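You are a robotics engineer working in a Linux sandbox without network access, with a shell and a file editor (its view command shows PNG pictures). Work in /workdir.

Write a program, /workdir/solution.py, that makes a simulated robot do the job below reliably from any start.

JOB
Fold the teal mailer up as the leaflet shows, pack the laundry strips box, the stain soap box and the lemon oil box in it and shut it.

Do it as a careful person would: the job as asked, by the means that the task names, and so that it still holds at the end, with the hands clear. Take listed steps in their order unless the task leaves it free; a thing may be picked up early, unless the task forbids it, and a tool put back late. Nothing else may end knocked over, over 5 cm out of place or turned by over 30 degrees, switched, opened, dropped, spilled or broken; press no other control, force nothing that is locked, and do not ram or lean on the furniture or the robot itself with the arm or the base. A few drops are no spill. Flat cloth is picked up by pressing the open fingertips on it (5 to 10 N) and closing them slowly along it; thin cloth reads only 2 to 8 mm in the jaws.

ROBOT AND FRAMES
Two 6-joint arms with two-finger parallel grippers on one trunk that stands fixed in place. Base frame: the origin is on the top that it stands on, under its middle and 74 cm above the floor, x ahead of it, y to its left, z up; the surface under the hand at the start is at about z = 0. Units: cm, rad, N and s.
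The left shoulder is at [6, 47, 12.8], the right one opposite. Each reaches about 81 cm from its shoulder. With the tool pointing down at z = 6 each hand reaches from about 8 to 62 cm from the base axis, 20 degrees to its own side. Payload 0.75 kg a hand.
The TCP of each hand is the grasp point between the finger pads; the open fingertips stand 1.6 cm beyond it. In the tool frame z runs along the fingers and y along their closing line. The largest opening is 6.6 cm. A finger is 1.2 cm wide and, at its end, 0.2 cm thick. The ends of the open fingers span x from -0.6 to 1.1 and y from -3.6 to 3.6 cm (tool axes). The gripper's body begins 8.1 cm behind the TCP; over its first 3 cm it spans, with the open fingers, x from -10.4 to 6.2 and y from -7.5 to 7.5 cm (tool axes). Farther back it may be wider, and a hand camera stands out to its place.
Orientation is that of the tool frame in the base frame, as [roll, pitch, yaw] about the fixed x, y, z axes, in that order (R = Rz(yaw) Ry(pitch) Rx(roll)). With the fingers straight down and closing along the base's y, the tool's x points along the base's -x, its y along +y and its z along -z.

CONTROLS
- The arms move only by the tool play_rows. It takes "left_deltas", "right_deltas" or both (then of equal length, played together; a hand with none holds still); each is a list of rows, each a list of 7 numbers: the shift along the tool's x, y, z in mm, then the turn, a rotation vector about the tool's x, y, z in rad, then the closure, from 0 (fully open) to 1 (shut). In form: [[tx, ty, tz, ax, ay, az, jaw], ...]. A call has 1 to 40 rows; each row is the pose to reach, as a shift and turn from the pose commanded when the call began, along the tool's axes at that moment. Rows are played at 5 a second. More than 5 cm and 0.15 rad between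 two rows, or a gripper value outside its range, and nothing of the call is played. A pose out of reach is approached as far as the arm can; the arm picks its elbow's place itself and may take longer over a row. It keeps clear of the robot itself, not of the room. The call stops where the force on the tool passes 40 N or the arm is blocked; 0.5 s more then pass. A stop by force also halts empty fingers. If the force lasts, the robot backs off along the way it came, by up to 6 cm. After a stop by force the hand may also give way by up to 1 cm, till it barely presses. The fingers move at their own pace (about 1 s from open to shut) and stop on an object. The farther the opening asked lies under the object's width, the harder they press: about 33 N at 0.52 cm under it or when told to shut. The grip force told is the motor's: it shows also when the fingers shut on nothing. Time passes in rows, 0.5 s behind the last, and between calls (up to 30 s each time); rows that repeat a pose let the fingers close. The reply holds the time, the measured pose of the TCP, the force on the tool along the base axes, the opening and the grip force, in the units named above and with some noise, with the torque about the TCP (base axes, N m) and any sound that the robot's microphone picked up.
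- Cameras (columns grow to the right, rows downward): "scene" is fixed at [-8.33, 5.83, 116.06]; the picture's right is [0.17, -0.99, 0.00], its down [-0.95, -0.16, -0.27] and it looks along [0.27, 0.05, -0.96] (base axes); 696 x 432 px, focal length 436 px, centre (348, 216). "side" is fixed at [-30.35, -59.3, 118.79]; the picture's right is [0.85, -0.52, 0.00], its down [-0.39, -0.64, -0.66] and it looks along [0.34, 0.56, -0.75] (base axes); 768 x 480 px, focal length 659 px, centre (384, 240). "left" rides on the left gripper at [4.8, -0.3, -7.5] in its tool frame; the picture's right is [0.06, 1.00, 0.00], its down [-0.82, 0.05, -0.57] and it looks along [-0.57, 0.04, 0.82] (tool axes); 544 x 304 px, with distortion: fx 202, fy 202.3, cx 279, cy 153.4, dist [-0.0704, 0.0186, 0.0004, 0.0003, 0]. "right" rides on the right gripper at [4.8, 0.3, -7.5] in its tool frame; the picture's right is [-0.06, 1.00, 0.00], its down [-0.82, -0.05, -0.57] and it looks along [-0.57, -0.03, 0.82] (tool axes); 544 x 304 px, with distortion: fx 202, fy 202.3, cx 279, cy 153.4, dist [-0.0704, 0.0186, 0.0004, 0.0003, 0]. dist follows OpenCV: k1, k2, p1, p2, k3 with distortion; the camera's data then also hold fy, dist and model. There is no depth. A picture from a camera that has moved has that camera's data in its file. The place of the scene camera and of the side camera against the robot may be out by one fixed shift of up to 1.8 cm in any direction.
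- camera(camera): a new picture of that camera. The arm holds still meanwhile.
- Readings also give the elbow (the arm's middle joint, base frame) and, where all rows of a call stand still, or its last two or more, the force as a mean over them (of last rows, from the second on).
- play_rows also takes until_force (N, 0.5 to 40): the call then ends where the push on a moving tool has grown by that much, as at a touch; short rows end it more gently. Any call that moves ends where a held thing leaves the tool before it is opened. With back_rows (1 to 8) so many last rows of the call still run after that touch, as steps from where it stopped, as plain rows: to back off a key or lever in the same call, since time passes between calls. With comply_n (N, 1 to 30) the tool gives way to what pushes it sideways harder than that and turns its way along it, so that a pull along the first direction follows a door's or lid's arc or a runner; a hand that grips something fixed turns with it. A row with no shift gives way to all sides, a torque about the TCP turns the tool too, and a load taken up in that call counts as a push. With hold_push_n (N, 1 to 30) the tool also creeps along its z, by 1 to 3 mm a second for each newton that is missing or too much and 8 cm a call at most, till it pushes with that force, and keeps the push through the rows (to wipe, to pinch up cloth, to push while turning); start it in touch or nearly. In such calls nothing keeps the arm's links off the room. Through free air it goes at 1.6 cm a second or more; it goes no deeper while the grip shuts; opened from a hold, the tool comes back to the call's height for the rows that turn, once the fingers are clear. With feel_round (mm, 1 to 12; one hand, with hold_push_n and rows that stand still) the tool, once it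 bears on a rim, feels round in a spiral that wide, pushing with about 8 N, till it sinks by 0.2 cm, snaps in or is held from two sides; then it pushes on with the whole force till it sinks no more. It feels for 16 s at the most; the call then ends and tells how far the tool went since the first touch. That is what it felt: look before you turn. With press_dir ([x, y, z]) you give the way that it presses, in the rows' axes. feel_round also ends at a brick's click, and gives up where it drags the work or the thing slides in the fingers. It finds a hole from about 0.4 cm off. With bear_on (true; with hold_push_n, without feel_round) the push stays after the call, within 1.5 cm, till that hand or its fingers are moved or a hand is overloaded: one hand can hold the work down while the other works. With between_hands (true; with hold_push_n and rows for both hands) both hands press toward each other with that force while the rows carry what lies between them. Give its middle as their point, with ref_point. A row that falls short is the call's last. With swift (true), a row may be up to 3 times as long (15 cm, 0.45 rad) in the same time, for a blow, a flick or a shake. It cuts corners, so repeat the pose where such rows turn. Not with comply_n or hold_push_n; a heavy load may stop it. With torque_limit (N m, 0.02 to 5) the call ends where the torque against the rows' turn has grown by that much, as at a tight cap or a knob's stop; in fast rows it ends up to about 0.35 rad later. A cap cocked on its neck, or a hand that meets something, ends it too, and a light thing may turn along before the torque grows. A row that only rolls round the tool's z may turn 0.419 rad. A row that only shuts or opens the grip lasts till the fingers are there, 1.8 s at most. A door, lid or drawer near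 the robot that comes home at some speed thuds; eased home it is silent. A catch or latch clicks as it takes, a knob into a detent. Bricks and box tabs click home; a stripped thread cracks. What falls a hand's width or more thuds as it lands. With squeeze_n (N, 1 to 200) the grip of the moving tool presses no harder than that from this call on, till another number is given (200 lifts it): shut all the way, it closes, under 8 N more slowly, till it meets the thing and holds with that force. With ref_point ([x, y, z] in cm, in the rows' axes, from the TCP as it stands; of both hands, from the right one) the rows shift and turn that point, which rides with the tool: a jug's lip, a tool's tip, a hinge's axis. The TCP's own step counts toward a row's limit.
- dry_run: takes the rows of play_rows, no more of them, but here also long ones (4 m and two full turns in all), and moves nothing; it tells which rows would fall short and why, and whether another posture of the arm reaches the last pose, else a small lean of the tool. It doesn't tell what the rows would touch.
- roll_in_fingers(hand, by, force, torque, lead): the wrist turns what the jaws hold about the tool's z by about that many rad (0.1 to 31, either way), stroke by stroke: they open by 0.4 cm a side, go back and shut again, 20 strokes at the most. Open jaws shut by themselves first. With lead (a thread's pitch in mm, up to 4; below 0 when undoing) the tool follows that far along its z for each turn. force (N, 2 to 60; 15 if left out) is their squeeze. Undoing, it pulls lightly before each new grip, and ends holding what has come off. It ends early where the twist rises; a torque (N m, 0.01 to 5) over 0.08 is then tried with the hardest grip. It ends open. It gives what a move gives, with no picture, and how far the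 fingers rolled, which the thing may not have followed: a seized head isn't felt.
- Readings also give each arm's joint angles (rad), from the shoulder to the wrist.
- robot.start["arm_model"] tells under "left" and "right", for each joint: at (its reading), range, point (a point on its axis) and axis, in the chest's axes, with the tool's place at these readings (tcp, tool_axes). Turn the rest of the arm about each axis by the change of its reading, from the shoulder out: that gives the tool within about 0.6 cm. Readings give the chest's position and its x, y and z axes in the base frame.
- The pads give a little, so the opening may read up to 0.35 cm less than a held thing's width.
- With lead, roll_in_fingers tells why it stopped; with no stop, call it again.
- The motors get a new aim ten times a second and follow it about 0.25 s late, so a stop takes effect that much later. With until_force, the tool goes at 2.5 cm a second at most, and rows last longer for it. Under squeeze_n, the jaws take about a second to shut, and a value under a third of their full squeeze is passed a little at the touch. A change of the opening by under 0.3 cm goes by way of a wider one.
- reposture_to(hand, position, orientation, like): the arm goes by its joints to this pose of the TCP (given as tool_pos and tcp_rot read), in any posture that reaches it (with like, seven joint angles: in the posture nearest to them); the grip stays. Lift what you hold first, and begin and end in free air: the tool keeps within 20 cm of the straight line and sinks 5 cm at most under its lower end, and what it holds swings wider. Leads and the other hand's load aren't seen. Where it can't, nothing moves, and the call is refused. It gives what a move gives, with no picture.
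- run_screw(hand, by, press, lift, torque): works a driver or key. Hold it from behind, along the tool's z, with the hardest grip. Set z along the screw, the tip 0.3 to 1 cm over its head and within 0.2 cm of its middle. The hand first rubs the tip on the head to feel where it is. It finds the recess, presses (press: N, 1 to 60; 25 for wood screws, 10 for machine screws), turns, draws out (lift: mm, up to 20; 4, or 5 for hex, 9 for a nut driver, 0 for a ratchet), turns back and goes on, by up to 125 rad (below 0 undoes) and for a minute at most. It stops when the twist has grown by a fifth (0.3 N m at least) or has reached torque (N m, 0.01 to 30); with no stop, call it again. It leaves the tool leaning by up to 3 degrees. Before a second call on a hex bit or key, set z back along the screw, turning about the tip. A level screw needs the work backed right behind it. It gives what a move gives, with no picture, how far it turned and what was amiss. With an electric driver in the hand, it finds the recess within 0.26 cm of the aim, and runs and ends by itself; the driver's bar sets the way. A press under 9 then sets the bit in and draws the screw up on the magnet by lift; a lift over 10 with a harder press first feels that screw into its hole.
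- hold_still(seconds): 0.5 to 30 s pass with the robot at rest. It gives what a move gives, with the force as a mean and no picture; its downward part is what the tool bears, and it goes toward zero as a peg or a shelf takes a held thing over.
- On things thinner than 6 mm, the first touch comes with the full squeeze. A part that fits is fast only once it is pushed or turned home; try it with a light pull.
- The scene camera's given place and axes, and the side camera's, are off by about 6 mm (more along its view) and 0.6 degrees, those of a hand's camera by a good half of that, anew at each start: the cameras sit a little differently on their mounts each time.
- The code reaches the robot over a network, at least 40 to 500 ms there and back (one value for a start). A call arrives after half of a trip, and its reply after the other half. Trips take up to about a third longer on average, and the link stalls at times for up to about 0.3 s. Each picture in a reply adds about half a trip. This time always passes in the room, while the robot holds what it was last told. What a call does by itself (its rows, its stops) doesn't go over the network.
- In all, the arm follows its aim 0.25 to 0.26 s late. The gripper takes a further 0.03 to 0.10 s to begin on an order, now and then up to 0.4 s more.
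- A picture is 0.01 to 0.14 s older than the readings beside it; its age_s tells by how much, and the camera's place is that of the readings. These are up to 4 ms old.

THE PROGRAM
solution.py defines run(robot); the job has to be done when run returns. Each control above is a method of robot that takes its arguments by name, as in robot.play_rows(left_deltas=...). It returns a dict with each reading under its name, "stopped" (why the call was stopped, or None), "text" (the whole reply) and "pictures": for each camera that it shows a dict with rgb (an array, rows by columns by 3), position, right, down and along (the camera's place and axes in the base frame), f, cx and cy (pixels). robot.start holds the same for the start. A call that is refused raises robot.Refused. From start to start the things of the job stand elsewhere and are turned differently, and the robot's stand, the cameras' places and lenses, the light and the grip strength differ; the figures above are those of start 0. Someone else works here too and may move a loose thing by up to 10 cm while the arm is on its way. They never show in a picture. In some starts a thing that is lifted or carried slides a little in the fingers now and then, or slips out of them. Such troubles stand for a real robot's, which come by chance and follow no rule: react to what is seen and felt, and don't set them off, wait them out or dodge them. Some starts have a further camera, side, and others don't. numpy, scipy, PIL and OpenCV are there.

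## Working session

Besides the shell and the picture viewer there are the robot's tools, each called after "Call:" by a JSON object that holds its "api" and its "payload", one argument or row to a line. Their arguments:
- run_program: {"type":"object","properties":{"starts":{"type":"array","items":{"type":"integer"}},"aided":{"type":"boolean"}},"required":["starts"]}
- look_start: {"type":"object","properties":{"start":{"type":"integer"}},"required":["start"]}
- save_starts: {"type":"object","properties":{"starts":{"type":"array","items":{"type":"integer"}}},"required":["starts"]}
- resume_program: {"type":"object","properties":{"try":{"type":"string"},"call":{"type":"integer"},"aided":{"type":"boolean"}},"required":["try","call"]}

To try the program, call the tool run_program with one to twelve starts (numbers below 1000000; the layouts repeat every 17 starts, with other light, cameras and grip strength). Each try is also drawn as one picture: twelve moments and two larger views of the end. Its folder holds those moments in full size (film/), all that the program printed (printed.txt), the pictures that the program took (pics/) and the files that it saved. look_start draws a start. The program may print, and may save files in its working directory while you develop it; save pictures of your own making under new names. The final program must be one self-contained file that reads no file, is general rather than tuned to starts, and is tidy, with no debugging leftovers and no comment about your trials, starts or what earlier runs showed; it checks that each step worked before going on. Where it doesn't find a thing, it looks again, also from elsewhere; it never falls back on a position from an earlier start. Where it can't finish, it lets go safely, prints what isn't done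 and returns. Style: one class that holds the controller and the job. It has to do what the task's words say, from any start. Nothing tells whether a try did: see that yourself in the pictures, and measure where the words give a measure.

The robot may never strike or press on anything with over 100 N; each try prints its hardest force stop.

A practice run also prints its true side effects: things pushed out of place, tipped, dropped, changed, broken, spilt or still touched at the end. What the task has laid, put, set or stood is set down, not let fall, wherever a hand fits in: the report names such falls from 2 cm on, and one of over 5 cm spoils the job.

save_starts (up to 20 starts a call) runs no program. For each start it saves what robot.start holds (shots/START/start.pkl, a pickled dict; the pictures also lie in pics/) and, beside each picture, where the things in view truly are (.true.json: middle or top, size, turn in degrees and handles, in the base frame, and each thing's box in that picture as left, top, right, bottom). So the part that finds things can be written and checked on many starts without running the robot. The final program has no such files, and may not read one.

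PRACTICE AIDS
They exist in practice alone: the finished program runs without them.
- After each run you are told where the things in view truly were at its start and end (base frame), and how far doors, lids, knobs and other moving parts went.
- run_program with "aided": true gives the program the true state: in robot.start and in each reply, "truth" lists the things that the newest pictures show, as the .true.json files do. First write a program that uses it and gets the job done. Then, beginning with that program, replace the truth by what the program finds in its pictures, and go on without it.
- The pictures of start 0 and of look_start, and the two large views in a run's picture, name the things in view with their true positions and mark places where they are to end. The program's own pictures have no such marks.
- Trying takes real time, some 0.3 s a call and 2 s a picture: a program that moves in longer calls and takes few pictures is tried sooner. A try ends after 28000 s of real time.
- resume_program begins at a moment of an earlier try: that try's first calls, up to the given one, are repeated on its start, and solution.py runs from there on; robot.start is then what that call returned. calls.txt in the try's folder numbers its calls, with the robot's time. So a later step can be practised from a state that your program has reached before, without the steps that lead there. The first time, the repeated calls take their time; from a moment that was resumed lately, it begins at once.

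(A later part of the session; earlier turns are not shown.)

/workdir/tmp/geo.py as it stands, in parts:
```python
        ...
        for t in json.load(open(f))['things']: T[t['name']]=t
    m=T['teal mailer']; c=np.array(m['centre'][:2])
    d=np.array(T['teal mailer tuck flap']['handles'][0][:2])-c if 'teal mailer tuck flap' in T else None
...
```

View /workdir/tmp/a.png

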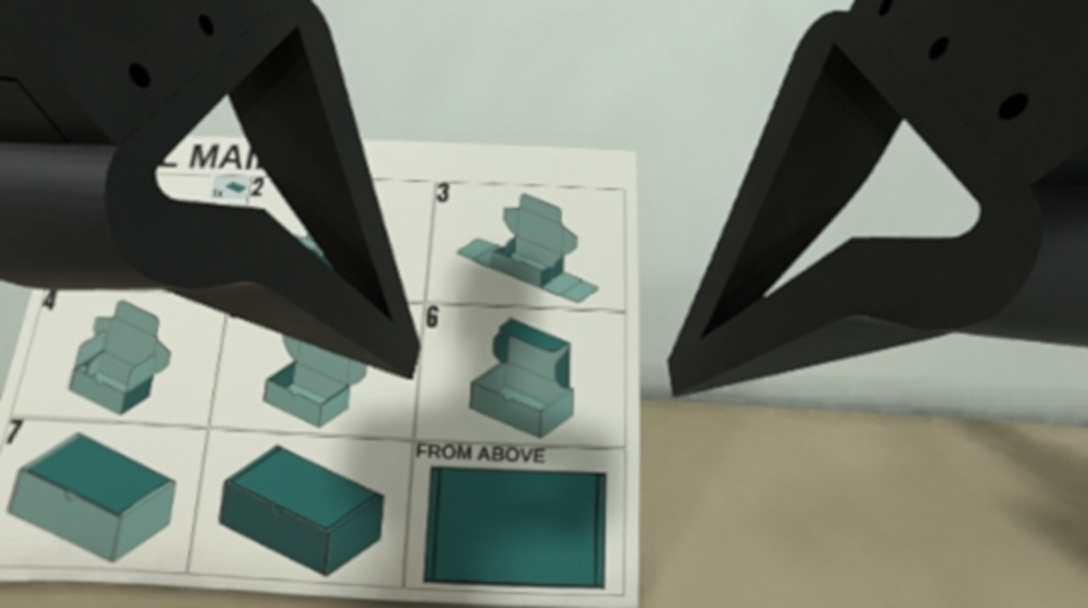

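```bash
cd /workdir; mkdir -p dev; cat > dev/lib.py <<'E'
import numpy as np, pickle, os, cv2
from scipy.spatial.transform import Rotation as Rot
np.set_printoptions(precision=2,suppress=True,linewidth=160)
A=lambda *a: np.array(a if len(a)>1 else a[0],float)
unit=lambda v: np.asarray(v,float)/np.linalg.norm(v)
rad=np.radians; deg=np.degrees
def rv(v): return Rot.from_rotvec(v).as_matrix()
def lg(R): return Rot.from_matrix(R).as_rotvec()
def Rz(a): return rv([0,0,a])
def frame(z,y):
    z=unit(z); y=np.asarray(y,float); y=unit(y-z*(y@z)); return np.column_stack([np.cross(y,z),y,z])
def framex(z,x):
    z=unit(z); x=np.asarray(x,float); x=unit(x-z*(x@z)); return np.column_stack([x,np.cross(z,x),z])
DOWN=frame([0,0,-1],[0,1,0])
SHORT={'right inner wall':'Ri','right wall top':'Rt','right outer wall':'Ro','left inner wall':'Li','left wall top':'Lt','left outer wall':'Lo','front wall':'F','back wall':'B','lid':'Lid','tuck flap':'Tk','right front ear':'eRF','left front ear':'eLF','right back ear':'eRB','left back ear':'eLB','right lid wing':'wR','left lid wing':'wL'}
class Bot:
    def __init__(s,robot):
        s.r=robot; s.last=robot.start; s.T={}; s.n=0; s.out=open('log.txt','w'); s.k=0; s.shots=[]
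        s.cmd={}; s.jaw={}
        s.note(robot.start)
        for h in('left','right'):
            if h+'_tool_pos' not in s.last: s.last=s.call('hold_still',seconds=0.5)
            s.cmd[h]=s.pose(h); s.jaw[h]=float(np.clip(1-s.last[h+'_grip_width']/6.6,0,1))
            if s.jaw[h]<0.03: s.jaw[h]=0
            if s.jaw[h]>0.9: s.jaw[h]=1
    def log(s,*a): print(*a,file=s.out,flush=True)
    def note(s,r):
        for t in r.get('truth') or []: s.T[t['name']]=t
        s.cur={t['name']:t for t in r.get('truth') or []} or getattr(s,'cur',{})
    def call(s,name,**k):
        r=getattr(s.r,name)(**k); s.n+=1; s.note(r)
        if 'left_tool_pos' in r: s.last=r
        if r.get('stopped'): s.log('  STOPPED',s.n,name,r['stopped'])
        for key in r:
            if any(w in key for w in('sound','heard','short','note')): s.log('  ',s.n,key,r[key])
        return r
    def pose(s,h): return A(s.last[h+'_tool_pos']),Rot.from_euler('xyz',s.last[h+'_tcp_rot']).as_matrix()
    def tip(s,h,off=(0,0,1.6)):
        p,R=s.pose(h); return p+R@A(off)
    def goto(s,h,p,R,like=None):
        k=dict(like=like) if like is not None else {}
        r=s.call('reposture_to',hand=h,position=[float(x) for x in p],orientation=[float(x) for x in Rot.from_matrix(R).as_euler('xyz')],**k)
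        s.cmd[h]=(A(p),R); return r
    def play(s,step=2.0,turn=0.12,**kw):
        """left/right: list of waypoints (p,R,jaw) same count; interpolated together"""
        W={h:kw.pop(h) for h in('left','right') if kw.get(h) is not None}
        kw.pop('left',None);kw.pop('right',None)
        N=max(len(w) for w in W.values())
        rows={h:[] for h in W}; prev={h:(*s.cmd[h],s.jaw[h]) for h in W}
        for i in range(N):
            nx={}
            for h in W:
                w=W[h][min(i,len(W[h])-1)]
                nx[h]=(prev[h][0] if w[0] is None else A(w[0]),prev[h][1] if w[1] is None else w[1],prev[h][2] if len(w)<3 or w[2] is None else w[2])
            n=max(1,int(np.ceil(max(max(np.linalg.norm(nx[h][0]-prev[h][0])/step,np.linalg.norm(lg(prev[h][1].T@nx[h][1]))/turn) for h in W)-1e-6)))
            for h in W:
                a,b=prev[h],nx[h]; d=lg(a[1].T@b[1])
                for j in range(1,n+1): rows[h].append((a[0]+(b[0]-a[0])*j/n,a[1]@rv(d*j/n),a[2]+(b[2]-a[2])*j/n))
            prev=nx
        M=len(next(iter(rows.values())))
        for i in range(0,M,40):
            k={}
            for h in W:
                p0,R0=s.cmd[h]
                k[h+'_deltas']=[[float(x) for x in(*(R0.T@(p-p0)*10),*lg(R0.T@R),np.clip(j,0,1))] for p,R,j in rows[h][i:i+40]]
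            r=s.call('play_rows',**k,**kw)
            for h in W:
                p,R,j=rows[h][i:i+40][-1]; s.cmd[h]=(p,R); s.jaw[h]=j
            if r.get('stopped'):
                for h in W: s.cmd[h]=s.pose(h)
                break
        return r
    def move(s,h,p=None,R=None,jaw=None,**kw): return s.play(**{h:[(p,R,jaw)]},**kw)
    def grip(s,h,jaw,**kw): return s.play(**{h:[(None,None,jaw)]*2},**kw)
    def st(s,h,tag=''):
        p,R=s.pose(h); c,C=s.cmd[h]
        s.log(f'{s.n} {tag} {h[0]} p',p,'err',p-c,'rerr',deg(lg(R@C.T)),'F',A(s.last[h+'_force']),'w',s.last[h+'_grip_width'])
    def pic(s,c):
        r=s.call('camera',camera=c); return r['pictures'][c]
    def look(s,tag='',cams=('scene',)):
        T={}
        for c in cams:
            p=s.pic(c); T.update(s.cur); s.shots.append((tag,c,p,dict(s.cur),dict((k,v) for k,v in s.last.items() if k not in('pictures','truth','text'))))
        m=T.get('teal mailer')
        s.log(s.n,tag,'M',(m['centre'],m['yaw'],m['tilt']) if m else None,' '.join(f"{v}={T['teal mailer '+k]['now']:.0f}" for k,v in SHORT.items() if 'teal mailer '+k in T))
    def mail(s):
        m=s.T['teal mailer']; return A(*m['centre'][:2],0),Rz(rad(m['yaw']))
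    def save(s):
        pickle.dump(s.shots,open('shots.pkl','wb'))
        pickle.dump((s.cmd,s.jaw,s.n),open('state.pkl','wb'))
E
cat > dev/view.py <<'E'
import sys,pickle,glob,os,numpy as np,cv2
def latest(): return sorted(glob.glob('/workdir/runs/*'),key=os.path.getmtime)[-1]
def crop(p,c,size,out):
    d=np.array(c,float)-p['position']; z=d@p['along']; u=p['cx']+p['f']*(d@p['right'])/z; v=p['cy']+p['f']*(d@p['down'])/z
    r=size/2*p['f']/z; k=out[0]/(2*r)
    M=np.array([[k,0,out[0]/2-k*u],[0,k,out[1]/2-k*v]])
    return cv2.warpAffine(p['rgb'],M,out,flags=cv2.INTER_CUBIC)
if __name__=='__main__':
    import argparse
    ap=argparse.ArgumentParser(); ap.add_argument('-r',default=None); ap.add_argument('-s',type=float,default=70); ap.add_argument('-c',default=None); ap.add_argument('-n',type=int,default=3); ap.add_argument('-w',type=int,default=440); ap.add_argument('-i',default=None); ap.add_argument('-k',default=None); ap.add_argument('-q',action='store_true')
    a=ap.parse_args(); d=latest() if a.r is None else glob.glob(f'/workdir/runs/{int(a.r):03d}_*')[0]
    if not a.q: print(d); print(open(d+'/log.txt').read())
    S=pickle.load(open(d+'/shots.pkl','rb')); out=(a.w,int(a.w*0.7)); T=[]; c=[20,10,3]
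    if a.k: S=[s for s in S if s[1] in a.k.split(',')]
    if a.i: S=eval('S['+a.i+']') if ':' in a.i else [S[int(i)] for i in a.i.split(',')]
    for tag,cam,p,tr,last in S:
        if 'teal mailer' in tr: c=np.array(tr['teal mailer']['centre'])+[3,0,4]
        if a.c: c=eval(a.c)
        if cam in('scene','side'): im=crop(p,c,a.s,out)
        else:
            im=p['rgb'][::-1,::-1]; w=int(im.shape[0]/0.7); x=(im.shape[1]-w)//2; im=cv2.resize(im[:,x:x+w],out,interpolation=cv2.INTER_CUBIC)
        im=(255*(im[:,:,::-1]/255.)**0.75).astype(np.uint8).copy(); cv2.putText(im,f'{tag} {cam}',(4,16),0,0.55,(0,0,255),2); T.append(im)
    while len(T)%a.n: T.append(T[0]*0)
    cv2.imwrite('/workdir/tmp/v.png',np.vstack([np.hstack(T[i:i+a.n]) for i in range(0,len(T),a.n)]))
E
cat > solution.py <<'E'
import sys, traceback
sys.path.insert(0,'/workdir/dev')
def run(robot):
    import lib, exp
    b=lib.Bot(robot)
    try: exp.go(b)
    except Exception: b.log(traceback.format_exc())
    b.save()
E
cat > dev/exp.py <<'E'
from lib import *
def go(b):
    c,M=b.mail()
    b.look('start')
    p=c+M@A(0,10,0)
    b.move('left',p+A(0,0,8),DOWN); b.st('left')
    b.look('above',('left',))
    for z in(3,2.2,1.8,1.4,1.0,0.6,0.2):
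        b.move('left',p+A(0,0,z)); b.st('left',z)
    b.look('pressed',('left','scene'))
    q=p+A(0,0,0.2)
    for i in range(4):
        q=q+A(4,-4,0)
        b.move('left',q,step=1); b.st('left'); b.look('drag')
    b.move('left',q+A(0,0,12)); b.st('left')
    b.look('up',('scene','left'))
    b.goto('left',A(35,8,25),frame([0,-1,0],[1,0,0])); b.st('left')
    Rr=frame([0,1,0],[0,0,-1])@rv([0,0.6,0])
    b.goto('right',A(35,-8,25),frame([0.3,1,-0.5],[-1,0,0])); b.st('right')
    b.look('fingers',('scene','side','right','left'))
E
```

```text
(no output)
```

Call:
{"api": "run_program", "payload": {
  "starts": [5],
  "aided": true
}}

```text
start 5: the program ran to its end; ended at 30 s after 29 calls; force stops 6, the hardest at 57 N; side effects: none; picture: runs/003_start5/film.png
truly, at the start (base frame, cm): teal mailer middle [9.7, 28.1, 0.2], turned -90.0 degrees; laundry strips box middle [15.1, -15.4, 1.7], turned 72.0 degrees; teal mailer inside top [10.1, 28.1, 0.3], turned -90.0 degrees; stain soap box middle [23.7, -18.2, 1.8], turned 72.0 degrees; lemon oil box middle [31.8, -20.7, 1.8], turned 72.0 degrees; teal mailer tuck flap middle [38.9, 28.3, 0.2], turned to -0.0 degrees (shut 90.0, open 0.0); teal mailer lid middle [29.4, 28.2, 0.2], turned to -0.0 degrees (shut 90.0, open 0.0); teal mailer right lid wing middle [29.6, 16.3, 0.2], turned to 0.0 degrees (shut 90.0, open 0.0); small black board middle [23.5, -18.1, 0.5], turned 72.0 degrees; teal mailer back wall middle [19.7, 28.2, 0.2], turned to -0.0 degrees (shut 90.0, open 0.0); teal mailer left lid wing middle [29.4, 40.1, 0.2], turned to 0.0 degrees (shut 90.0, open 0.0); teal mailer right back ear middle [19.6, 15.3, 0.2], turned to 0.0 degrees (shut 90.0, open 0.0);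 teal mailer left back ear middle [19.5, 41.0, 0.2], turned to 0.0 degrees (shut 90.0, open 0.0); teal mailer right inner wall middle [9.8, 6.5, 0.2], turned to 0.0 degrees (shut 90.0, open 0.0); teal mailer right wall top middle [9.8, 10.3, 0.2], turned to 0.0 degrees (shut 90.0, open 0.0); teal mailer right outer wall middle [9.8, 14.2, 0.2], turned to 0.0 degrees (shut 90.0, open 0.0)
truly, at the end (base frame, cm): teal mailer middle [20.0, 17.8, 0.2], turned -92.0 degrees; laundry strips box middle [15.1, -15.4, 1.7], turned 72.0 degrees; teal mailer inside top [20.4, 17.8, 0.3], turned -92.0 degrees; stain soap box middle [23.7, -18.2, 1.8], turned 72.0 degrees; lemon oil box middle [31.8, -20.7, 1.8], turned 72.0 degrees; teal mailer right lid wing middle [39.3, 5.1, 0.2], turned to 0.3 degrees (shut 90.0, open 0.0); teal mailer right back ear middle [29.3, 4.5, 0.2], turned to 0.3 degrees (shut 90.0, open 0.0); teal mailer lid middle [39.8, 17.0, 0.2], turned to 0.0 degrees (shut 90.0, open 0.0); teal mailer back wall middle [30.0, 17.4, 0.2], turned to -0.0 degrees (shut 90.0, open 0.0); teal mailer right outer wall middle [19.5, 3.9, 0.2], turned to 0.0 degrees (shut 90.0, open 0.0); small black board middle [23.5, -18.1, 0.5], turned 72.0 degrees; teal mailer right wall top middle [19.3, 0.0, 0.2], turned to -0.0 degrees (shut 90.0, open 0.0); teal mailer tuck flap middle [49.2, 16.6, 0.2], turned to 0.0 degrees (shut 90.0, open 0.0); teal mailer right inner wall middle [19.2, -3.8, 0.2], turned to 0.0 degrees (shut 90.0, open 0.0); teal mailer left lid wing middle [40.3, 28.8, 0.2], turned to 0.3 degrees (shut 90.0, open 0.0); teal mailer left back ear middle [30.3, 30.2, 0.2], turned to 0.4 degrees (shut 90.0, open 0.0)
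truly, parts that move: teal mailer tuck flap turns from 90 (shut) to 0 (open) degrees: -0 at the start, -0 to -0 on the way, 0 at the end; teal mailer lid turns from 90 (shut) to 0 (open) degrees: -0 at the start, -0 to 0.1 on the way, 0 at the end; teal mailer right lid wing turns from 90 (shut) to 0 (open) degrees: 0 at the start, 0 to 0.3 on the way, 0.3 at the end; teal mailer back wall turns from 90 (shut) to 0 (open) degrees: -0 at the start, -0 to -0 on the way, -0 at the end; teal mailer left lid wing turns from 90 (shut) to 0 (open) degrees: 0 at the start, 0 to 0.3 on the way, 0.3 at the end; teal mailer right back ear turns from 90 (shut) to 0 (open) degrees: 0 at the start, 0 to 0.3 on the way, 0.3 at the end; teal mailer left back ear turns from 90 (shut) to 0 (open) degrees: 0 at the start, 0 to 0.4 on the way, 0.4 at the end; teal mailer right inner wall turns from 90 (shut) to 0 (open) degrees: 0 at the start, 0 to 0 on the way, 0 at the end
solution.py:6: UserWarning: Gimbal lock detected. Setting third angle to zero since it is not possible to uniquely determine all angles.
  try: exp.go(b)
```

```bash
cd /workdir; python3 dev/view.py -s 90 -n 4 -w 360
```

```text
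/workdir/runs/003_start5
1 start M ([9.7, 28.1, 0.2], -90.0, 0) Ri=0 Rt=0 Ro=0 B=-0 Lid=-0 Tk=-0 eRB=0 eLB=0 wR=0 wL=0
2  l p [19.86 28.04  8.01] err [ 0.16 -0.06  0.01] rerr [ 0.61 -0.11  0.03] F [ 1.5 -1.7 -0.7] w 6.59
3 above M ([9.7, 28.1, 0.2], -90.0, 0) Rt=0 Ro=0 Lo=0 F=0 B=-0 Lid=-0 Tk=-0 eRB=0 eLB=0 wR=0 wL=0
4 3 l p [19.91 27.96  3.41] err [ 0.21 -0.14  0.41] rerr [-0.38 -0.57 -0.21] F [ 0.7 -0.3  1.9] w 6.59
5 2.2 l p [19.97 27.92  2.6 ] err [ 0.27 -0.18  0.4 ] rerr [-0.38 -0.57 -0.21] F [0. 0. 2.] w 6.59
6 1.8 l p [19.96 27.94  2.12] err [ 0.26 -0.16  0.32] rerr [-0.38 -0.51 -0.21] F [-0.3 -0.4  0.3] w 6.59
7 1.4 l p [19.96 27.94  1.91] err [ 0.26 -0.16  0.51] rerr [-0.38 -0.57 -0.09] F [-1.4  1.4 12.6] w 6.59
8 1.0 l p [19.97 27.94  1.89] err [ 0.27 -0.16  0.89] rerr [-0.38 -0.57 -0.09] F [-4.5  6.6 34. ] w 6.59
  STOPPED 9 play_rows stopped in row 1 (left hand): the force on the tool passed its limit at 57 N (the readings are from after the stop); the commanded pose is now the measured one
9 0.6 l p [19.97 27.95  1.93] err [0. 0. 0.] rerr [0. 0. 0.] F [-0.5  0.2  3. ] w 6.59
  STOPPED 10 play_rows stopped in row 1 (left hand): the force on the tool passed its limit at 47 N (the readings are from after the stop); the commanded pose is now the measured one
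10 0.2 l p [19.96 27.94  1.93] err [0. 0. 0.] rerr [0. 0. 0.] F [-0.5  0.9  3.3] w 6.59
12 pressed M ([9.7, 28.1, 0.2], -90.0, 0) Rt=-0 Ro=0 Lo=0 F=-0 B=0 Lid=0 Tk=-0 eRB=0 eLB=0 wR=0 wL=0
  STOPPED 13 play_rows stopped in row 4 (left hand): the force on the tool passed its limit at 40 N (the readings are from after the stop); the commanded pose is now the measured one
13  l p [20.65 27.07  1.95] err [0. 0. 0.] rerr [0. 0. 0.] F [ 1.3 -2.   1.8] w 6.58
14 drag M ([10.4, 27.3, 0.2], -90.0, 0) Rt=0 Ro=0 Lo=0 F=-0 B=0 Lid=0 Tk=-0 eRB=0 eLB=0 wR=0 wL=0
  STOPPED 15 play_rows stopped in row 4 (left hand): the force on the tool passed its limit at 40 N (the readings are from after the stop); the commanded pose is now the measured one
15  l p [21.44 26.12  1.92] err [0. 0. 0.] rerr [0. 0. 0.] F [ 1.4 -2.7  3.1] w 6.59
16 drag M ([11.1, 26.6, 0.2], -90.0, 0) Rt=0 Ro=0 Lo=0 F=-0 B=-0 Lid=0 Tk=-0 eRB=0 eLB=0 wR=0 wL=0
  STOPPED 17 play_rows stopped in row 7 (left hand): the force on the tool passed its limit at 40 N (the readings are from after the stop); the commanded pose is now the measured one
17  l p [24.53 22.64  1.91] err [0. 0. 0.] rerr [0. 0. 0.] F [ 3.  -2.6  3. ] w 6.59
18 drag M ([13.8, 23.8, 0.2], -91.0, 0) Rt=-0 Ro=0 Lo=0 F=0 B=-0 Lid=0 Tk=-0 eRB=0 eLB=0 wR=0 wL=0
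  STOPPED 19 play_rows stopped in row 12 (left hand): the force on the tool passed its limit at 40 N (the readings are from after the stop); the commanded pose is now the measured one
19  l p [31.01 16.16  1.92] err [0. 0. 0.] rerr [0. 0. 0.] F [ 2.7 -4.   3.8] w 6.6
20 drag M ([20.0, 17.7, 0.2], -92.0, 0) Rt=-0 Ro=0 Lo=0 F=0 B=-0 Lid=0 Tk=0 eRB=0 eLB=0 wR=0 wL=0
21  l p [35.28 12.28 12.21] err [-0.42  0.18  0.01] rerr [-0.    0.    0.11] F [-3.6  4.1  0.1] w 6.6
23 up M ([20.0, 17.8, 0.2], -92.0, 0) Ri=0 Rt=-0 Ro=0 B=-0 Lid=0 Tk=0 eRB=0 eLB=0 wR=0 wL=0
24  l p [35.06  7.77 23.62] err [ 0.06 -0.23 -1.38] rerr [ 1.22  1.19 -0.48] F [ 3.5 -1.5 -1.7] w 6.6
25  r p [35.06 -7.78 23.74] err [ 0.06  0.22 -1.26] rerr [-1.03  1.02  0.47] F [2.6 2.1 0.3] w 6.61
29 fingers M ([20.0, 17.8, 0.2], -92.0, 0) Ri=0 Rt=-0 Ro=0 B=-0 Lid=0 Tk=0 eRB=0 eLB=0 wR=0 wL=0
```

View /workdir/tmp/v.png

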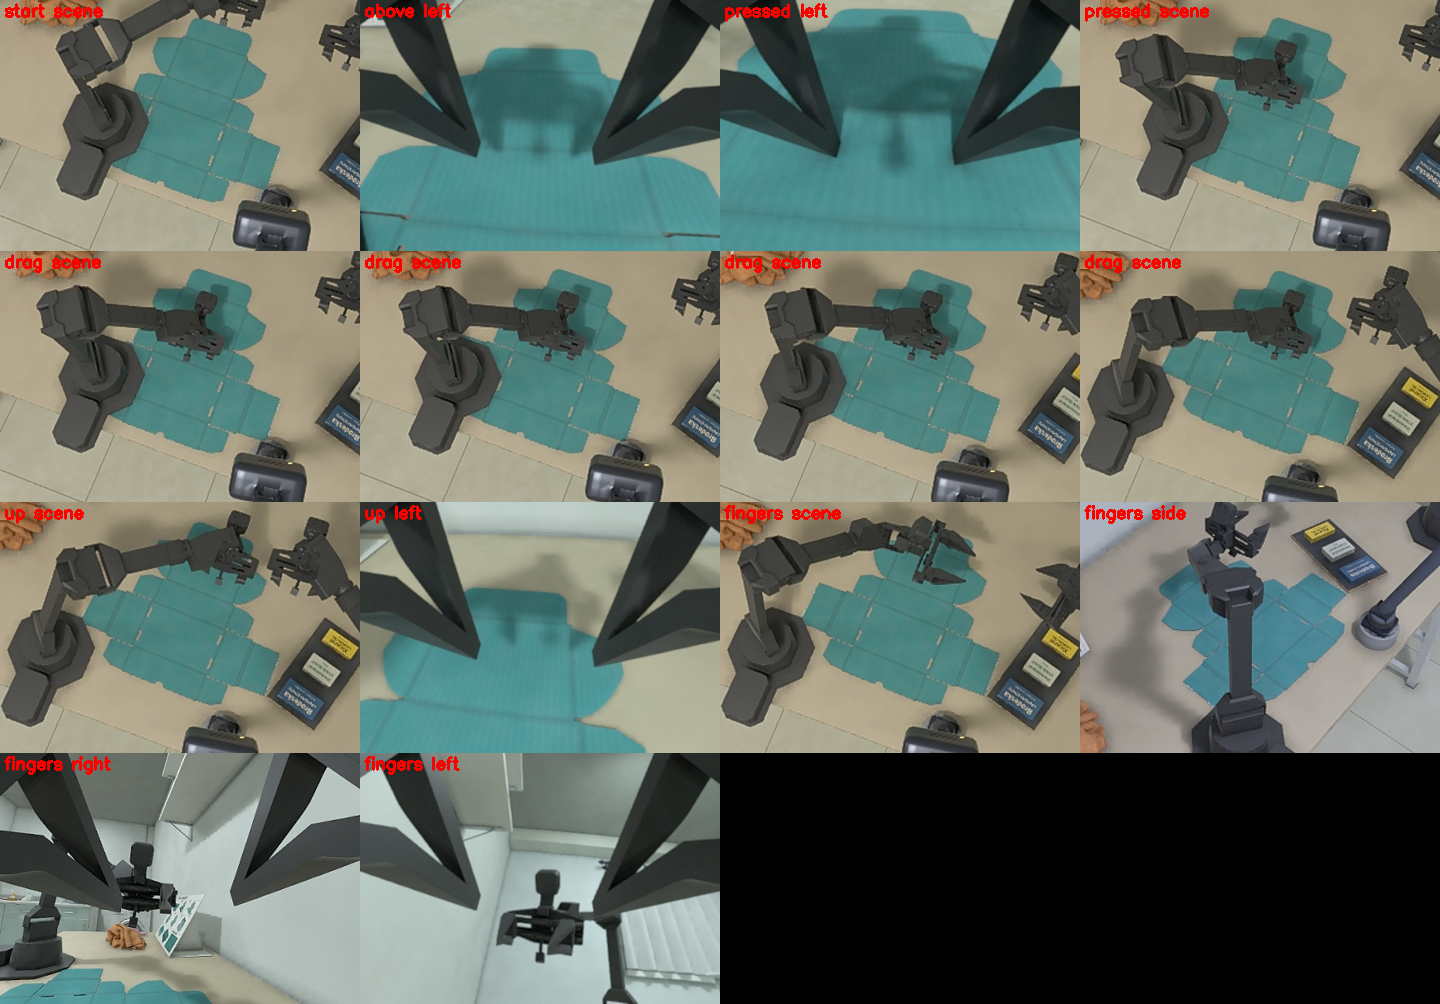

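```bash
cd /workdir; cat > dev/exp.py <<'E'
from lib import *
def go(b):
    b.goto('left',A(35,3,22),frame([0,-0.3,-1],[1,0,0])); b.st('left')
    b.goto('right',A(35,-6,24),frame([0,1,-0.9],[-1,0,0])); b.st('right')
    b.look('f',('right',))
    b.grip('left',1); b.look('f',('right',)); b.st('left')
    b.move('left',None,frame([0,-0.3,-1],[0,1,0]),0);b.st('left'); b.look('f',('right',))
    b.grip('left',1); b.look('f',('right',))
    b.grip('right',1); b.look('f',('right',))
    b.grip('right',0.5); b.look('f',('right',)); b.st('right')
E
```

```text
(no output)
```

Call:
{"api": "resume_program", "payload": {
  "try": "003_start5",
  "call": 23,
  "aided": true
}}

```text
start 5: the program ran to its end; ended at 25 s after 1 calls; force stops 5, the hardest at 57 N; side effects: none; picture: runs/004_start5/film.png
truly, at the start (base frame, cm): teal mailer middle [9.7, 28.1, 0.2], turned -90.0 degrees; laundry strips box middle [15.1, -15.4, 1.7], turned 72.0 degrees; teal mailer inside top [10.1, 28.1, 0.3], turned -90.0 degrees; stain soap box middle [23.7, -18.2, 1.8], turned 72.0 degrees; lemon oil box middle [31.8, -20.7, 1.8], turned 72.0 degrees; teal mailer tuck flap middle [38.9, 28.3, 0.2], turned to -0.0 degrees (shut 90.0, open 0.0); teal mailer lid middle [29.4, 28.2, 0.2], turned to -0.0 degrees (shut 90.0, open 0.0); teal mailer right lid wing middle [29.6, 16.3, 0.2], turned to 0.0 degrees (shut 90.0, open 0.0); small black board middle [23.5, -18.1, 0.5], turned 72.0 degrees; teal mailer back wall middle [19.7, 28.2, 0.2], turned to -0.0 degrees (shut 90.0, open 0.0); teal mailer left lid wing middle [29.4, 40.1, 0.2], turned to 0.0 degrees (shut 90.0, open 0.0); teal mailer right back ear middle [19.6, 15.3, 0.2], turned to 0.0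 degrees (shut 90.0, open 0.0); teal mailer left back ear middle [19.5, 41.0, 0.2], turned to 0.0 degrees (shut 90.0, open 0.0); teal mailer right inner wall middle [9.8, 6.5, 0.2], turned to 0.0 degrees (shut 90.0, open 0.0); teal mailer right wall top middle [9.8, 10.3, 0.2], turned to 0.0 degrees (shut 90.0, open 0.0); teal mailer right outer wall middle [9.8, 14.2, 0.2], turned to 0.0 degrees (shut 90.0, open 0.0)
truly, at the end (base frame, cm): teal mailer middle [26.8, 14.9, 0.2], turned -105.0 degrees; laundry strips box middle [15.1, -15.5, 1.7], turned 73.0 degrees; teal mailer inside top [27.2, 14.8, 0.3], turned -105.0 degrees; stain soap box middle [23.7, -18.2, 1.8], turned 73.0 degrees; lemon oil box middle [31.8, -20.7, 1.8], turned 73.0 degrees; teal mailer lid middle [45.9, 9.8, 0.2], turned to 0.0 degrees (shut 90.0, open 0.0); teal mailer right lid wing middle [42.9, -1.7, 0.2], turned to 1.1 degrees (shut 90.0, open 0.0); teal mailer back wall middle [36.4, 12.3, 0.2], turned to 0.0 degrees (shut 90.0, open 0.0); teal mailer right back ear middle [33.0, -0.1, 0.2], turned to 0.8 degrees (shut 90.0, open 0.0); teal mailer tuck flap middle [55.0, 7.4, 0.2], turned to 0.0 degrees (shut 90.0, open 0.0); teal mailer left lid wing middle [49.0, 21.2, 0.2], turned to 0.5 degrees (shut 90.0, open 0.0); teal mailer left back ear middle [39.6, 24.8, 0.2], turned to 0.5 degrees (shut 90.0, open 0.0); teal mailer right outer wall middle [23.2, 1.5, 0.2], turned to 0.1 degrees (shut 90.0, open 0.0); teal mailer right wall top middle [22.2, -2.3, 0.2], turned to 0.3 degrees (shut 90.0, open 0.0); teal mailer right inner wall middle [21.2, -6.0, 0.2], turned to 0.3 degrees (shut 90.0, open 0.0); small black board middle [23.5, -18.1, 0.5], turned 73.0 degrees
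truly, parts that move: teal mailer tuck flap turns from 90 (shut) to 0 (open) degrees: -0 at the start, -0 to -0 on the way, 0 at the end; teal mailer lid turns from 90 (shut) to 0 (open) degrees: -0 at the start, -0 to 0.1 on the way, 0 at the end; teal mailer right lid wing turns from 90 (shut) to 0 (open) degrees: 0 at the start, 0 to 1.1 on the way, 1.1 at the end; teal mailer back wall turns from 90 (shut) to 0 (open) degrees: -0 at the start, -0 to -0 on the way, 0 at the end; teal mailer left lid wing turns from 90 (shut) to 0 (open) degrees: 0 at the start, 0 to 0.5 on the way, 0.5 at the end; teal mailer right back ear turns from 90 (shut) to 0 (open) degrees: 0 at the start, 0 to 0.8 on the way, 0.8 at the end; teal mailer left back ear turns from 90 (shut) to 0 (open) degrees: 0 at the start, 0 to 0.5 on the way, 0.5 at the end; teal mailer right inner wall turns from 90 (shut) to 0 (open) degrees: 0 at the start, 0 to 0.3 on the way, 0.3 at the end
```

```bash
cd /workdir; python3 dev/view.py -s 90 -n 3 -w 480
```

```text
/workdir/runs/004_start5
Traceback (most recent call last):
  File "solution.py", line 6, in run
    try: exp.go(b)
         ~~~~~~^^^
  File "/workdir/dev/exp.py", line 3, in go
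    b.goto('left',A(35,3,22),frame([0,-0.3,-1],[1,0,0])); b.st('left')
    ~~~~~~^^^^^^^^^^^^^^^^^^^^^^^^^^^^^^^^^^^^^^^^^^^^^^
  File "/workdir/dev/lib.py", line 42, in goto
    r=s.call('reposture_to',hand=h,position=[float(x) for x in p],orientation=[float(x) for x in Rot.from_matrix(R).as_euler('xyz')],**k)
  File "/workdir/dev/lib.py", line 31, in call
    r=getattr(s.r,name)(**k); s.n+=1; s.note(r)
Refused: it found no way there; nothing moved

Traceback (most recent call last):
  File "/workdir/dev/view.py", line 24, in <module>
    cv2.imwrite('/workdir/tmp/v.png',np.vstack([np.hstack(T[i:i+a.n]) for i in range(0,len(T),a.n)]))
                                     ~~~~~~~~~^^^^^^^^^^^^^^^^^^^^^^^^^^^^^^^^^^^^^^^^^^^^^^^^^^^^^^
ValueError: need at least one array to concatenate
```

View /workdir/tmp/v.png

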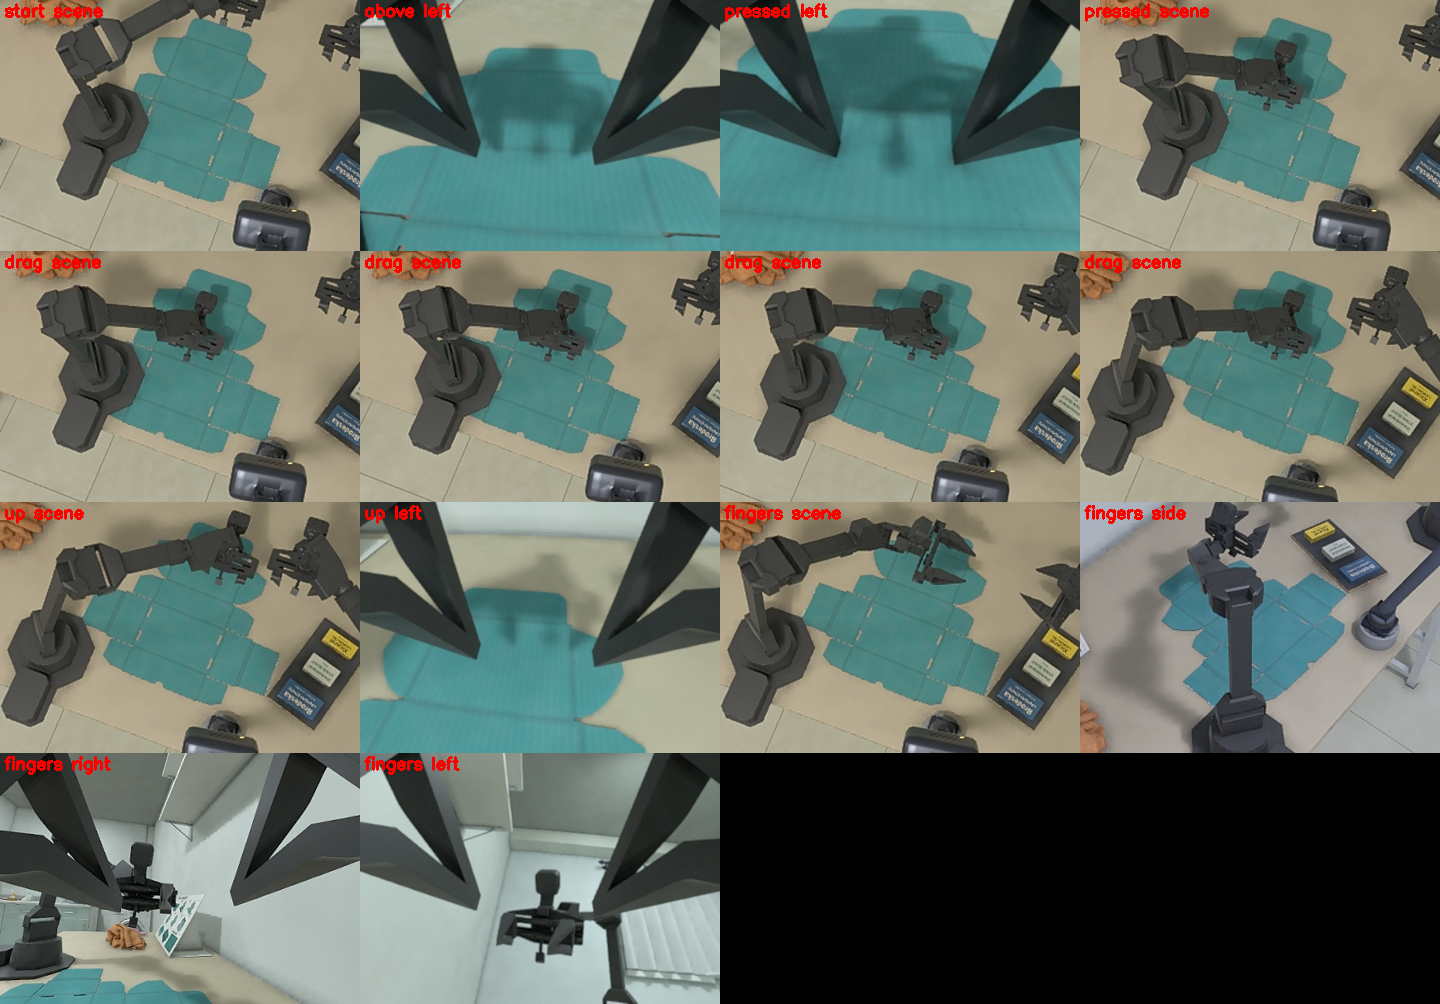

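```bash
cd /workdir; cat >> dev/lib.py <<'E'
SH={'left':A(6,47,12.8),'right':A(6,-47,12.8)}
L1,L2,L3,E0=30.585,30.0,20.0,0.196
def ik(h,p,R,flip=False):
    """joint angles (6) or None; arm plane angle, shoulder, elbow, roll, pitch, roll"""
    w=A(p)-L3*R[:,2]-SH[h]; psi=np.arctan2(w[1],w[0]); r=np.hypot(w[0],w[1]); d=np.hypot(r,w[2])
    c=(d*d-L1*L1-L2*L2)/(2*L1*L2)
    if abs(c)>1: return None
    e=np.arccos(c); a=np.arctan2(r,w[2])-np.arctan2(L2*np.sin(e),L1+L2*c)
    j1=a-E0; j3=e+E0
    F=Rz(psi)@rv([0,j1+j3,0]); Q=F.T@R
    j4,j5,j6=Rot.from_matrix(Q).as_euler('ZYZ')
    if flip: j4,j5,j6=j4+np.pi,-j5,j6+np.pi
    wrap=lambda x:(x+np.pi)%(2*np.pi)-np.pi
    return A(psi,j1,j3,wrap(j4),j5,wrap(j6))
def reach(h,p,R): return np.linalg.norm(A(p)-L3*R[:,2]-SH[h])
def lean(az,tilt):
    """tool z: tilted from straight down toward azimuth az (deg)"""
    return A(np.sin(rad(tilt))*np.cos(rad(az)),np.sin(rad(tilt))*np.sin(rad(az)),-np.cos(rad(tilt)))
def _servo(s,h,p,R=None,n=3,tol=0.12,**kw):
    R=s.cmd[h][1] if R is None else R
    s.move(h,p,R,**kw)
    for i in range(n):
        e=A(p)-s.pose(h)[0]
        if np.linalg.norm(e)<tol: break
        s.move(h,s.cmd[h][0]+e)
Bot.servo=_servo
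def _touch(s,h,f=6,d=4,dirn=(0,0,-1)):
    return s.move(h,s.cmd[h][0]+d*A(dirn),step=0.3,until_force=f)
Bot.touch=_touch
E
python3 -c "
import sys; sys.path.insert(0,'dev')
from lib import *
s=pickle.load(open('shots/0/start.pkl','rb'))
for h in ('left','right'):
    print(ik(h,s[h+'_tool_pos'],Rot.from_euler('xyz',s[h+'_tcp_rot']).as_matrix()), s[h+'_joint angles'])
print(ik('left',[35.98, 43.9, 21.52],Rot.from_euler('xyz',[-3.14, 0.578, -3.138]).as_matrix()),[0.162, -0.546, 0.0, 2.227, -0.115, 0.894, 0.211])
"
cat > dev/exp.py <<'E'
from lib import *
def go(b):
    c,M=b.mail()
    b.move('right',A(30,-25,25),DOWN)
    g=A(0,8,0); p=c+M@g; R=Rz(np.arctan2(M[1,0],M[0,0])+np.pi/2)@DOWN
    b.move('left',p+A(0,0,8),R); b.move('left',p+A(0,0,2.0)); b.st('left')
    M2=Rz(rad(-90)); c2=A(25,14,0); q=c2+M2@g
    r=b.play(left=[(None,None)]*3,hold_push_n=8); b.log(r['text']); b.st('left')
    r=b.move('left',q+A(0,0,2.0),DOWN,step=1,hold_push_n=8); b.st('left')
    b.move('left',q+A(0,0,12)); b.st('left')
    b.look('dragged')
    b.goto('left',A(35,8,22),frame([0,-0.3,-1],[1,0,0])); b.st('left')
    b.goto('right',A(35,-3,19),frame([0,1,-0.7],[-1,0,0])); b.st('right')
    b.look('f',('right',))
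    b.grip('left',1); b.look('f',('right',)); b.st('left')
    b.move('left',None,frame([0,-0.3,-1],[0,1,0]),0);b.st('left'); b.look('f',('right',))
    b.grip('right',1); b.look('f',('right',))
    b.grip('right',0.5); b.look('f',('right',)); b.st('right')
E
```

```text
[-0.66 -0.07  1.43  0.    1.79 -0.66] [0.658, -0.066, 0.0, 1.431, 0.0, 1.791, 0.656]
[ 1.1   0.65  0.58 -0.    1.93  1.1 ] [1.105, 0.649, 0.0, 0.581, 0.0, 1.927, 1.1]
[-0.16 -0.55  2.23  0.11  0.89 -0.21] [0.162, -0.546, 0.0, 2.227, -0.115, 0.894, 0.211]
```

Call:
{"api": "run_program", "payload": {
  "starts": [2],
  "aided": true
}}

```text
start 2: the program ran to its end; ended at 25 s after 18 calls; force stops 0; side effects: none; picture: runs/005_start2/film.png
truly, at the start (base frame, cm): teal mailer middle [10.8, 20.3, 0.2], turned -111.0 degrees; laundry strips box middle [27.7, -22.1, 1.7], turned -76.0 degrees; teal mailer inside top [11.2, 20.2, 0.3], turned -111.0 degrees; stain soap box middle [18.9, -24.3, 1.8], turned -76.0 degrees; lemon oil box middle [10.7, -26.4, 1.8], turned -76.0 degrees; teal mailer tuck flap middle [38.0, 9.8, 0.2], turned to -0.0 degrees (shut 90.0, open 0.0); teal mailer lid middle [29.2, 13.2, 0.2], turned to -0.0 degrees (shut 90.0, open 0.0); teal mailer right lid wing middle [25.0, 2.1, 0.2], turned to 0.0 degrees (shut 90.0, open 0.0); teal mailer left lid wing middle [33.6, 24.2, 0.2], turned to 0.0 degrees (shut 90.0, open 0.0); teal mailer back wall middle [20.1, 16.7, 0.2], turned to -0.0 degrees (shut 90.0, open 0.0); small black board middle [19.2, -24.3, 0.5], turned -76.0 degrees; teal mailer right back ear middle [15.3, 4.8, 0.2], turned to 0.0 degrees (shut 90.0, open 0.0); teal mailer left back ear middle [24.6, 28.8, 0.2], turned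 to 0.0 degrees (shut 90.0, open 0.0); teal mailer right outer wall middle [5.8, 7.4, 0.2], turned to 0.0 degrees (shut 90.0, open 0.0); teal mailer left outer wall middle [15.9, 33.3, 0.2], turned to 0.0 degrees (shut 90.0, open 0.0); teal mailer right wall top middle [4.4, 3.8, 0.2], turned to 0.0 degrees (shut 90.0, open 0.0)
truly, at the end (base frame, cm): teal mailer middle [24.0, 15.6, 0.2], turned -105.0 degrees; laundry strips box middle [27.7, -22.1, 1.7], turned -76.0 degrees; teal mailer inside top [24.4, 15.5, 0.3], turned -105.0 degrees; stain soap box middle [18.9, -24.3, 1.8], turned -76.0 degrees; lemon oil box middle [10.7, -26.4, 1.8], turned -76.0 degrees; teal mailer right back ear middle [30.1, 0.6, 0.2], turned to 0.1 degrees (shut 90.0, open 0.0); teal mailer right lid wing middle [40.0, -1.1, 0.2], turned to 0.1 degrees (shut 90.0, open 0.0); teal mailer back wall middle [33.6, 13.0, 0.2], turned to -0.0 degrees (shut 90.0, open 0.0); teal mailer lid middle [43.0, 10.4, 0.2], turned to 0.0 degrees (shut 90.0, open 0.0); teal mailer right outer wall middle [20.3, 2.2, 0.2], turned to 0.0 degrees (shut 90.0, open 0.0); teal mailer right wall top middle [19.3, -1.6, 0.2], turned to 0.0 degrees (shut 90.0, open 0.0); teal mailer right inner wall middle [18.3, -5.3, 0.2], turned to 0.0 degrees (shut 90.0, open 0.0); teal mailer left back ear middle [36.8, 25.4, 0.2], turned to 0.1 degrees (shut 90.0, open 0.0); teal mailer tuck flap middle [52.1, 7.9, 0.2], turned to 0.0 degrees (shut 90.0, open 0.0); teal mailer left lid wing middle [46.2, 21.8, 0.2], turned to 0.1 degrees (shut 90.0, open 0.0); teal mailer left outer wall middle [27.6, 29.0, 0.2], turned to 0.0 degrees (shut 90.0, open 0.0)
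truly, parts that move: teal mailer tuck flap turns from 90 (shut) to 0 (open) degrees: -0 at the start, -0 to -0 on the way, 0 at the end; teal mailer lid turns from 90 (shut) to 0 (open) degrees: -0 at the start, -0 to -0 on the way, 0 at the end; teal mailer right lid wing turns from 90 (shut) to 0 (open) degrees: 0 at the start, 0 to 0.1 on the way, 0.1 at the end; teal mailer left lid wing turns from 90 (shut) to 0 (open) degrees: 0 at the start, 0 to 0.1 on the way, 0.1 at the end; teal mailer back wall turns from 90 (shut) to 0 (open) degrees: -0 at the start, -0 to -0 on the way, -0 at the end; teal mailer right back ear turns from 90 (shut) to 0 (open) degrees: 0 at the start, 0 to 0.1 on the way, 0.1 at the end; teal mailer left back ear turns from 90 (shut) to 0 (open) degrees: 0 at the start, 0 to 0.1 on the way, 0.1 at the end; teal mailer right outer wall turns from 90 (shut) to 0 (open) degrees: 0 at the start, 0 to 0 on the way, 0 at the end
```

```bash
cd /workdir; python3 dev/view.py -s 90 -n 3 -w 480
```

```text
/workdir/runs/005_start2
3  l p [18.59 17.17  2.6 ] err [ 0.32 -0.26  0.6 ] rerr [-0.75 -0.57  0.05] F [-0.3 -0.6  2.2] w 6.61
time_s: 6.7
left_tool_pos: [18.64, 17.11, 1.86]
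left_tcp_rot: [-3.129, 0.016, 2.768]
left_force: [-2.2, 2.8, 14.3]
left_mean force: [-0.67, 0.64, 5.75]
left_wrist_torque: [-0.17, 0.2, -0.09]
left_grip_width: 6.54
left_gripper_force: 0.0
left_joint angles: [1.173, 0.126, 0.0, 2.173, -0.003, 0.822, 0.801]
left_elbow: [9.66, 38.02, 41.86]
right_tool_pos: [29.96, -24.8, 24.8]
right_tcp_rot: [-3.133, -0.007, 3.14]
right_force: [2.3, 2.8, 1.3]
right_mean force: [2.72, 2.54, 1.55]
right_wrist_torque: [-0.07, 0.05, -0.01]
right_grip_width: 6.62
right_gripper_force: 0.2
right_joint angles: [0.749, -0.099, 0.0, 1.62, -0.002, 1.634, 0.749]
right_elbow: [8.15, -45.22, 43.16]
left joints allow a turn about the tool's z of: [3.84, -2.269]
chest position: [-0.0, -0.01, 12.8]
chest axes: [[1.0, 0.0, 0.0001], [0.0, 1.0, 0.0001], [-0.0001, -0.0001, 1.0]]
4  l p [18.64 17.11  1.86] err [ 0.37 -0.32 -0.14] rerr [-1.   -0.59 -0.41] F [-2.2  2.8 14.3] w 6.54
5  l p [32.5  13.35  1.84] err [-0.5  -0.65 -0.16] rerr [-1.13 -0.27 -1.93] F [-4.6  2.8  7.1] w 6.57
6  l p [32.89 14.13 10.12] err [-0.11  0.13 -1.88] rerr [ 0.49  0.92 -0.32] F [ 0.3 -0.3 -2.1] w 6.57
7 dragged M ([24.0, 15.6, 0.2], -105.0, 0) Ro=0 Lt=0 Lo=0 F=0 B=-0 Lid=0 Tk=0 eRB=0 eLB=0 wR=0 wL=0
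8  l p [34.86  8.16 21.08] err [-0.14  0.16 -0.92] rerr [1.11 0.7  0.21] F [-2.9  3.3 -1.1] w 6.57
9  r p [35.03 -3.19 18.68] err [ 0.03 -0.19 -0.32] rerr [-0.29  0.35 -0.03] F [0.5 0.2 2.1] w 6.62
10 f M ([24.0, 15.6, 0.2], -105.0, 0) Ri=0 Rt=0 Ro=0 Lo=0 B=-0 Lid=0 Tk=0 eRB=0 eLB=0 wR=0 wL=0
12 f M ([24.0, 15.6, 0.2], -105.0, 0) Ri=0 Rt=0 Ro=0 Lo=0 B=-0 Lid=0 Tk=0 eRB=0 eLB=0 wR=0 wL=0
12  l p [34.86  8.06 21.23] err [-0.14  0.06 -0.77] rerr [ 0.77  0.69 -0.08] F [-0.4  0.5  0.2] w 0.0
13  l p [34.98  8.01 21.2 ] err [-0.02  0.01 -0.8 ] rerr [ 0.91  0.51 -0.21] F [-1.4  1.3 -1.2] w 6.55
14 f M ([24.0, 15.6, 0.2], -105.0, 0) Ri=0 Rt=0 Ro=0 Lo=0 B=-0 Lid=0 Tk=0 eRB=0 eLB=0 wR=0 wL=0
16 f M ([24.0, 15.6, 0.2], -105.0, 0) Ri=0 Rt=0 Ro=0 Lo=0 B=-0 Lid=0 Tk=0 eRB=0 eLB=0 wR=0 wL=0
18 f M ([24.0, 15.6, 0.2], -105.0, 0) Ri=0 Rt=0 Ro=0 Lo=0 B=-0 Lid=0 Tk=0 eRB=0 eLB=0 wR=0 wL=0
18  r p [34.94 -3.14 18.4 ] err [-0.06 -0.14 -0.6 ] rerr [-0.46  0.35  0.2 ] F [1.  0.1 0.9] w 3.3
```

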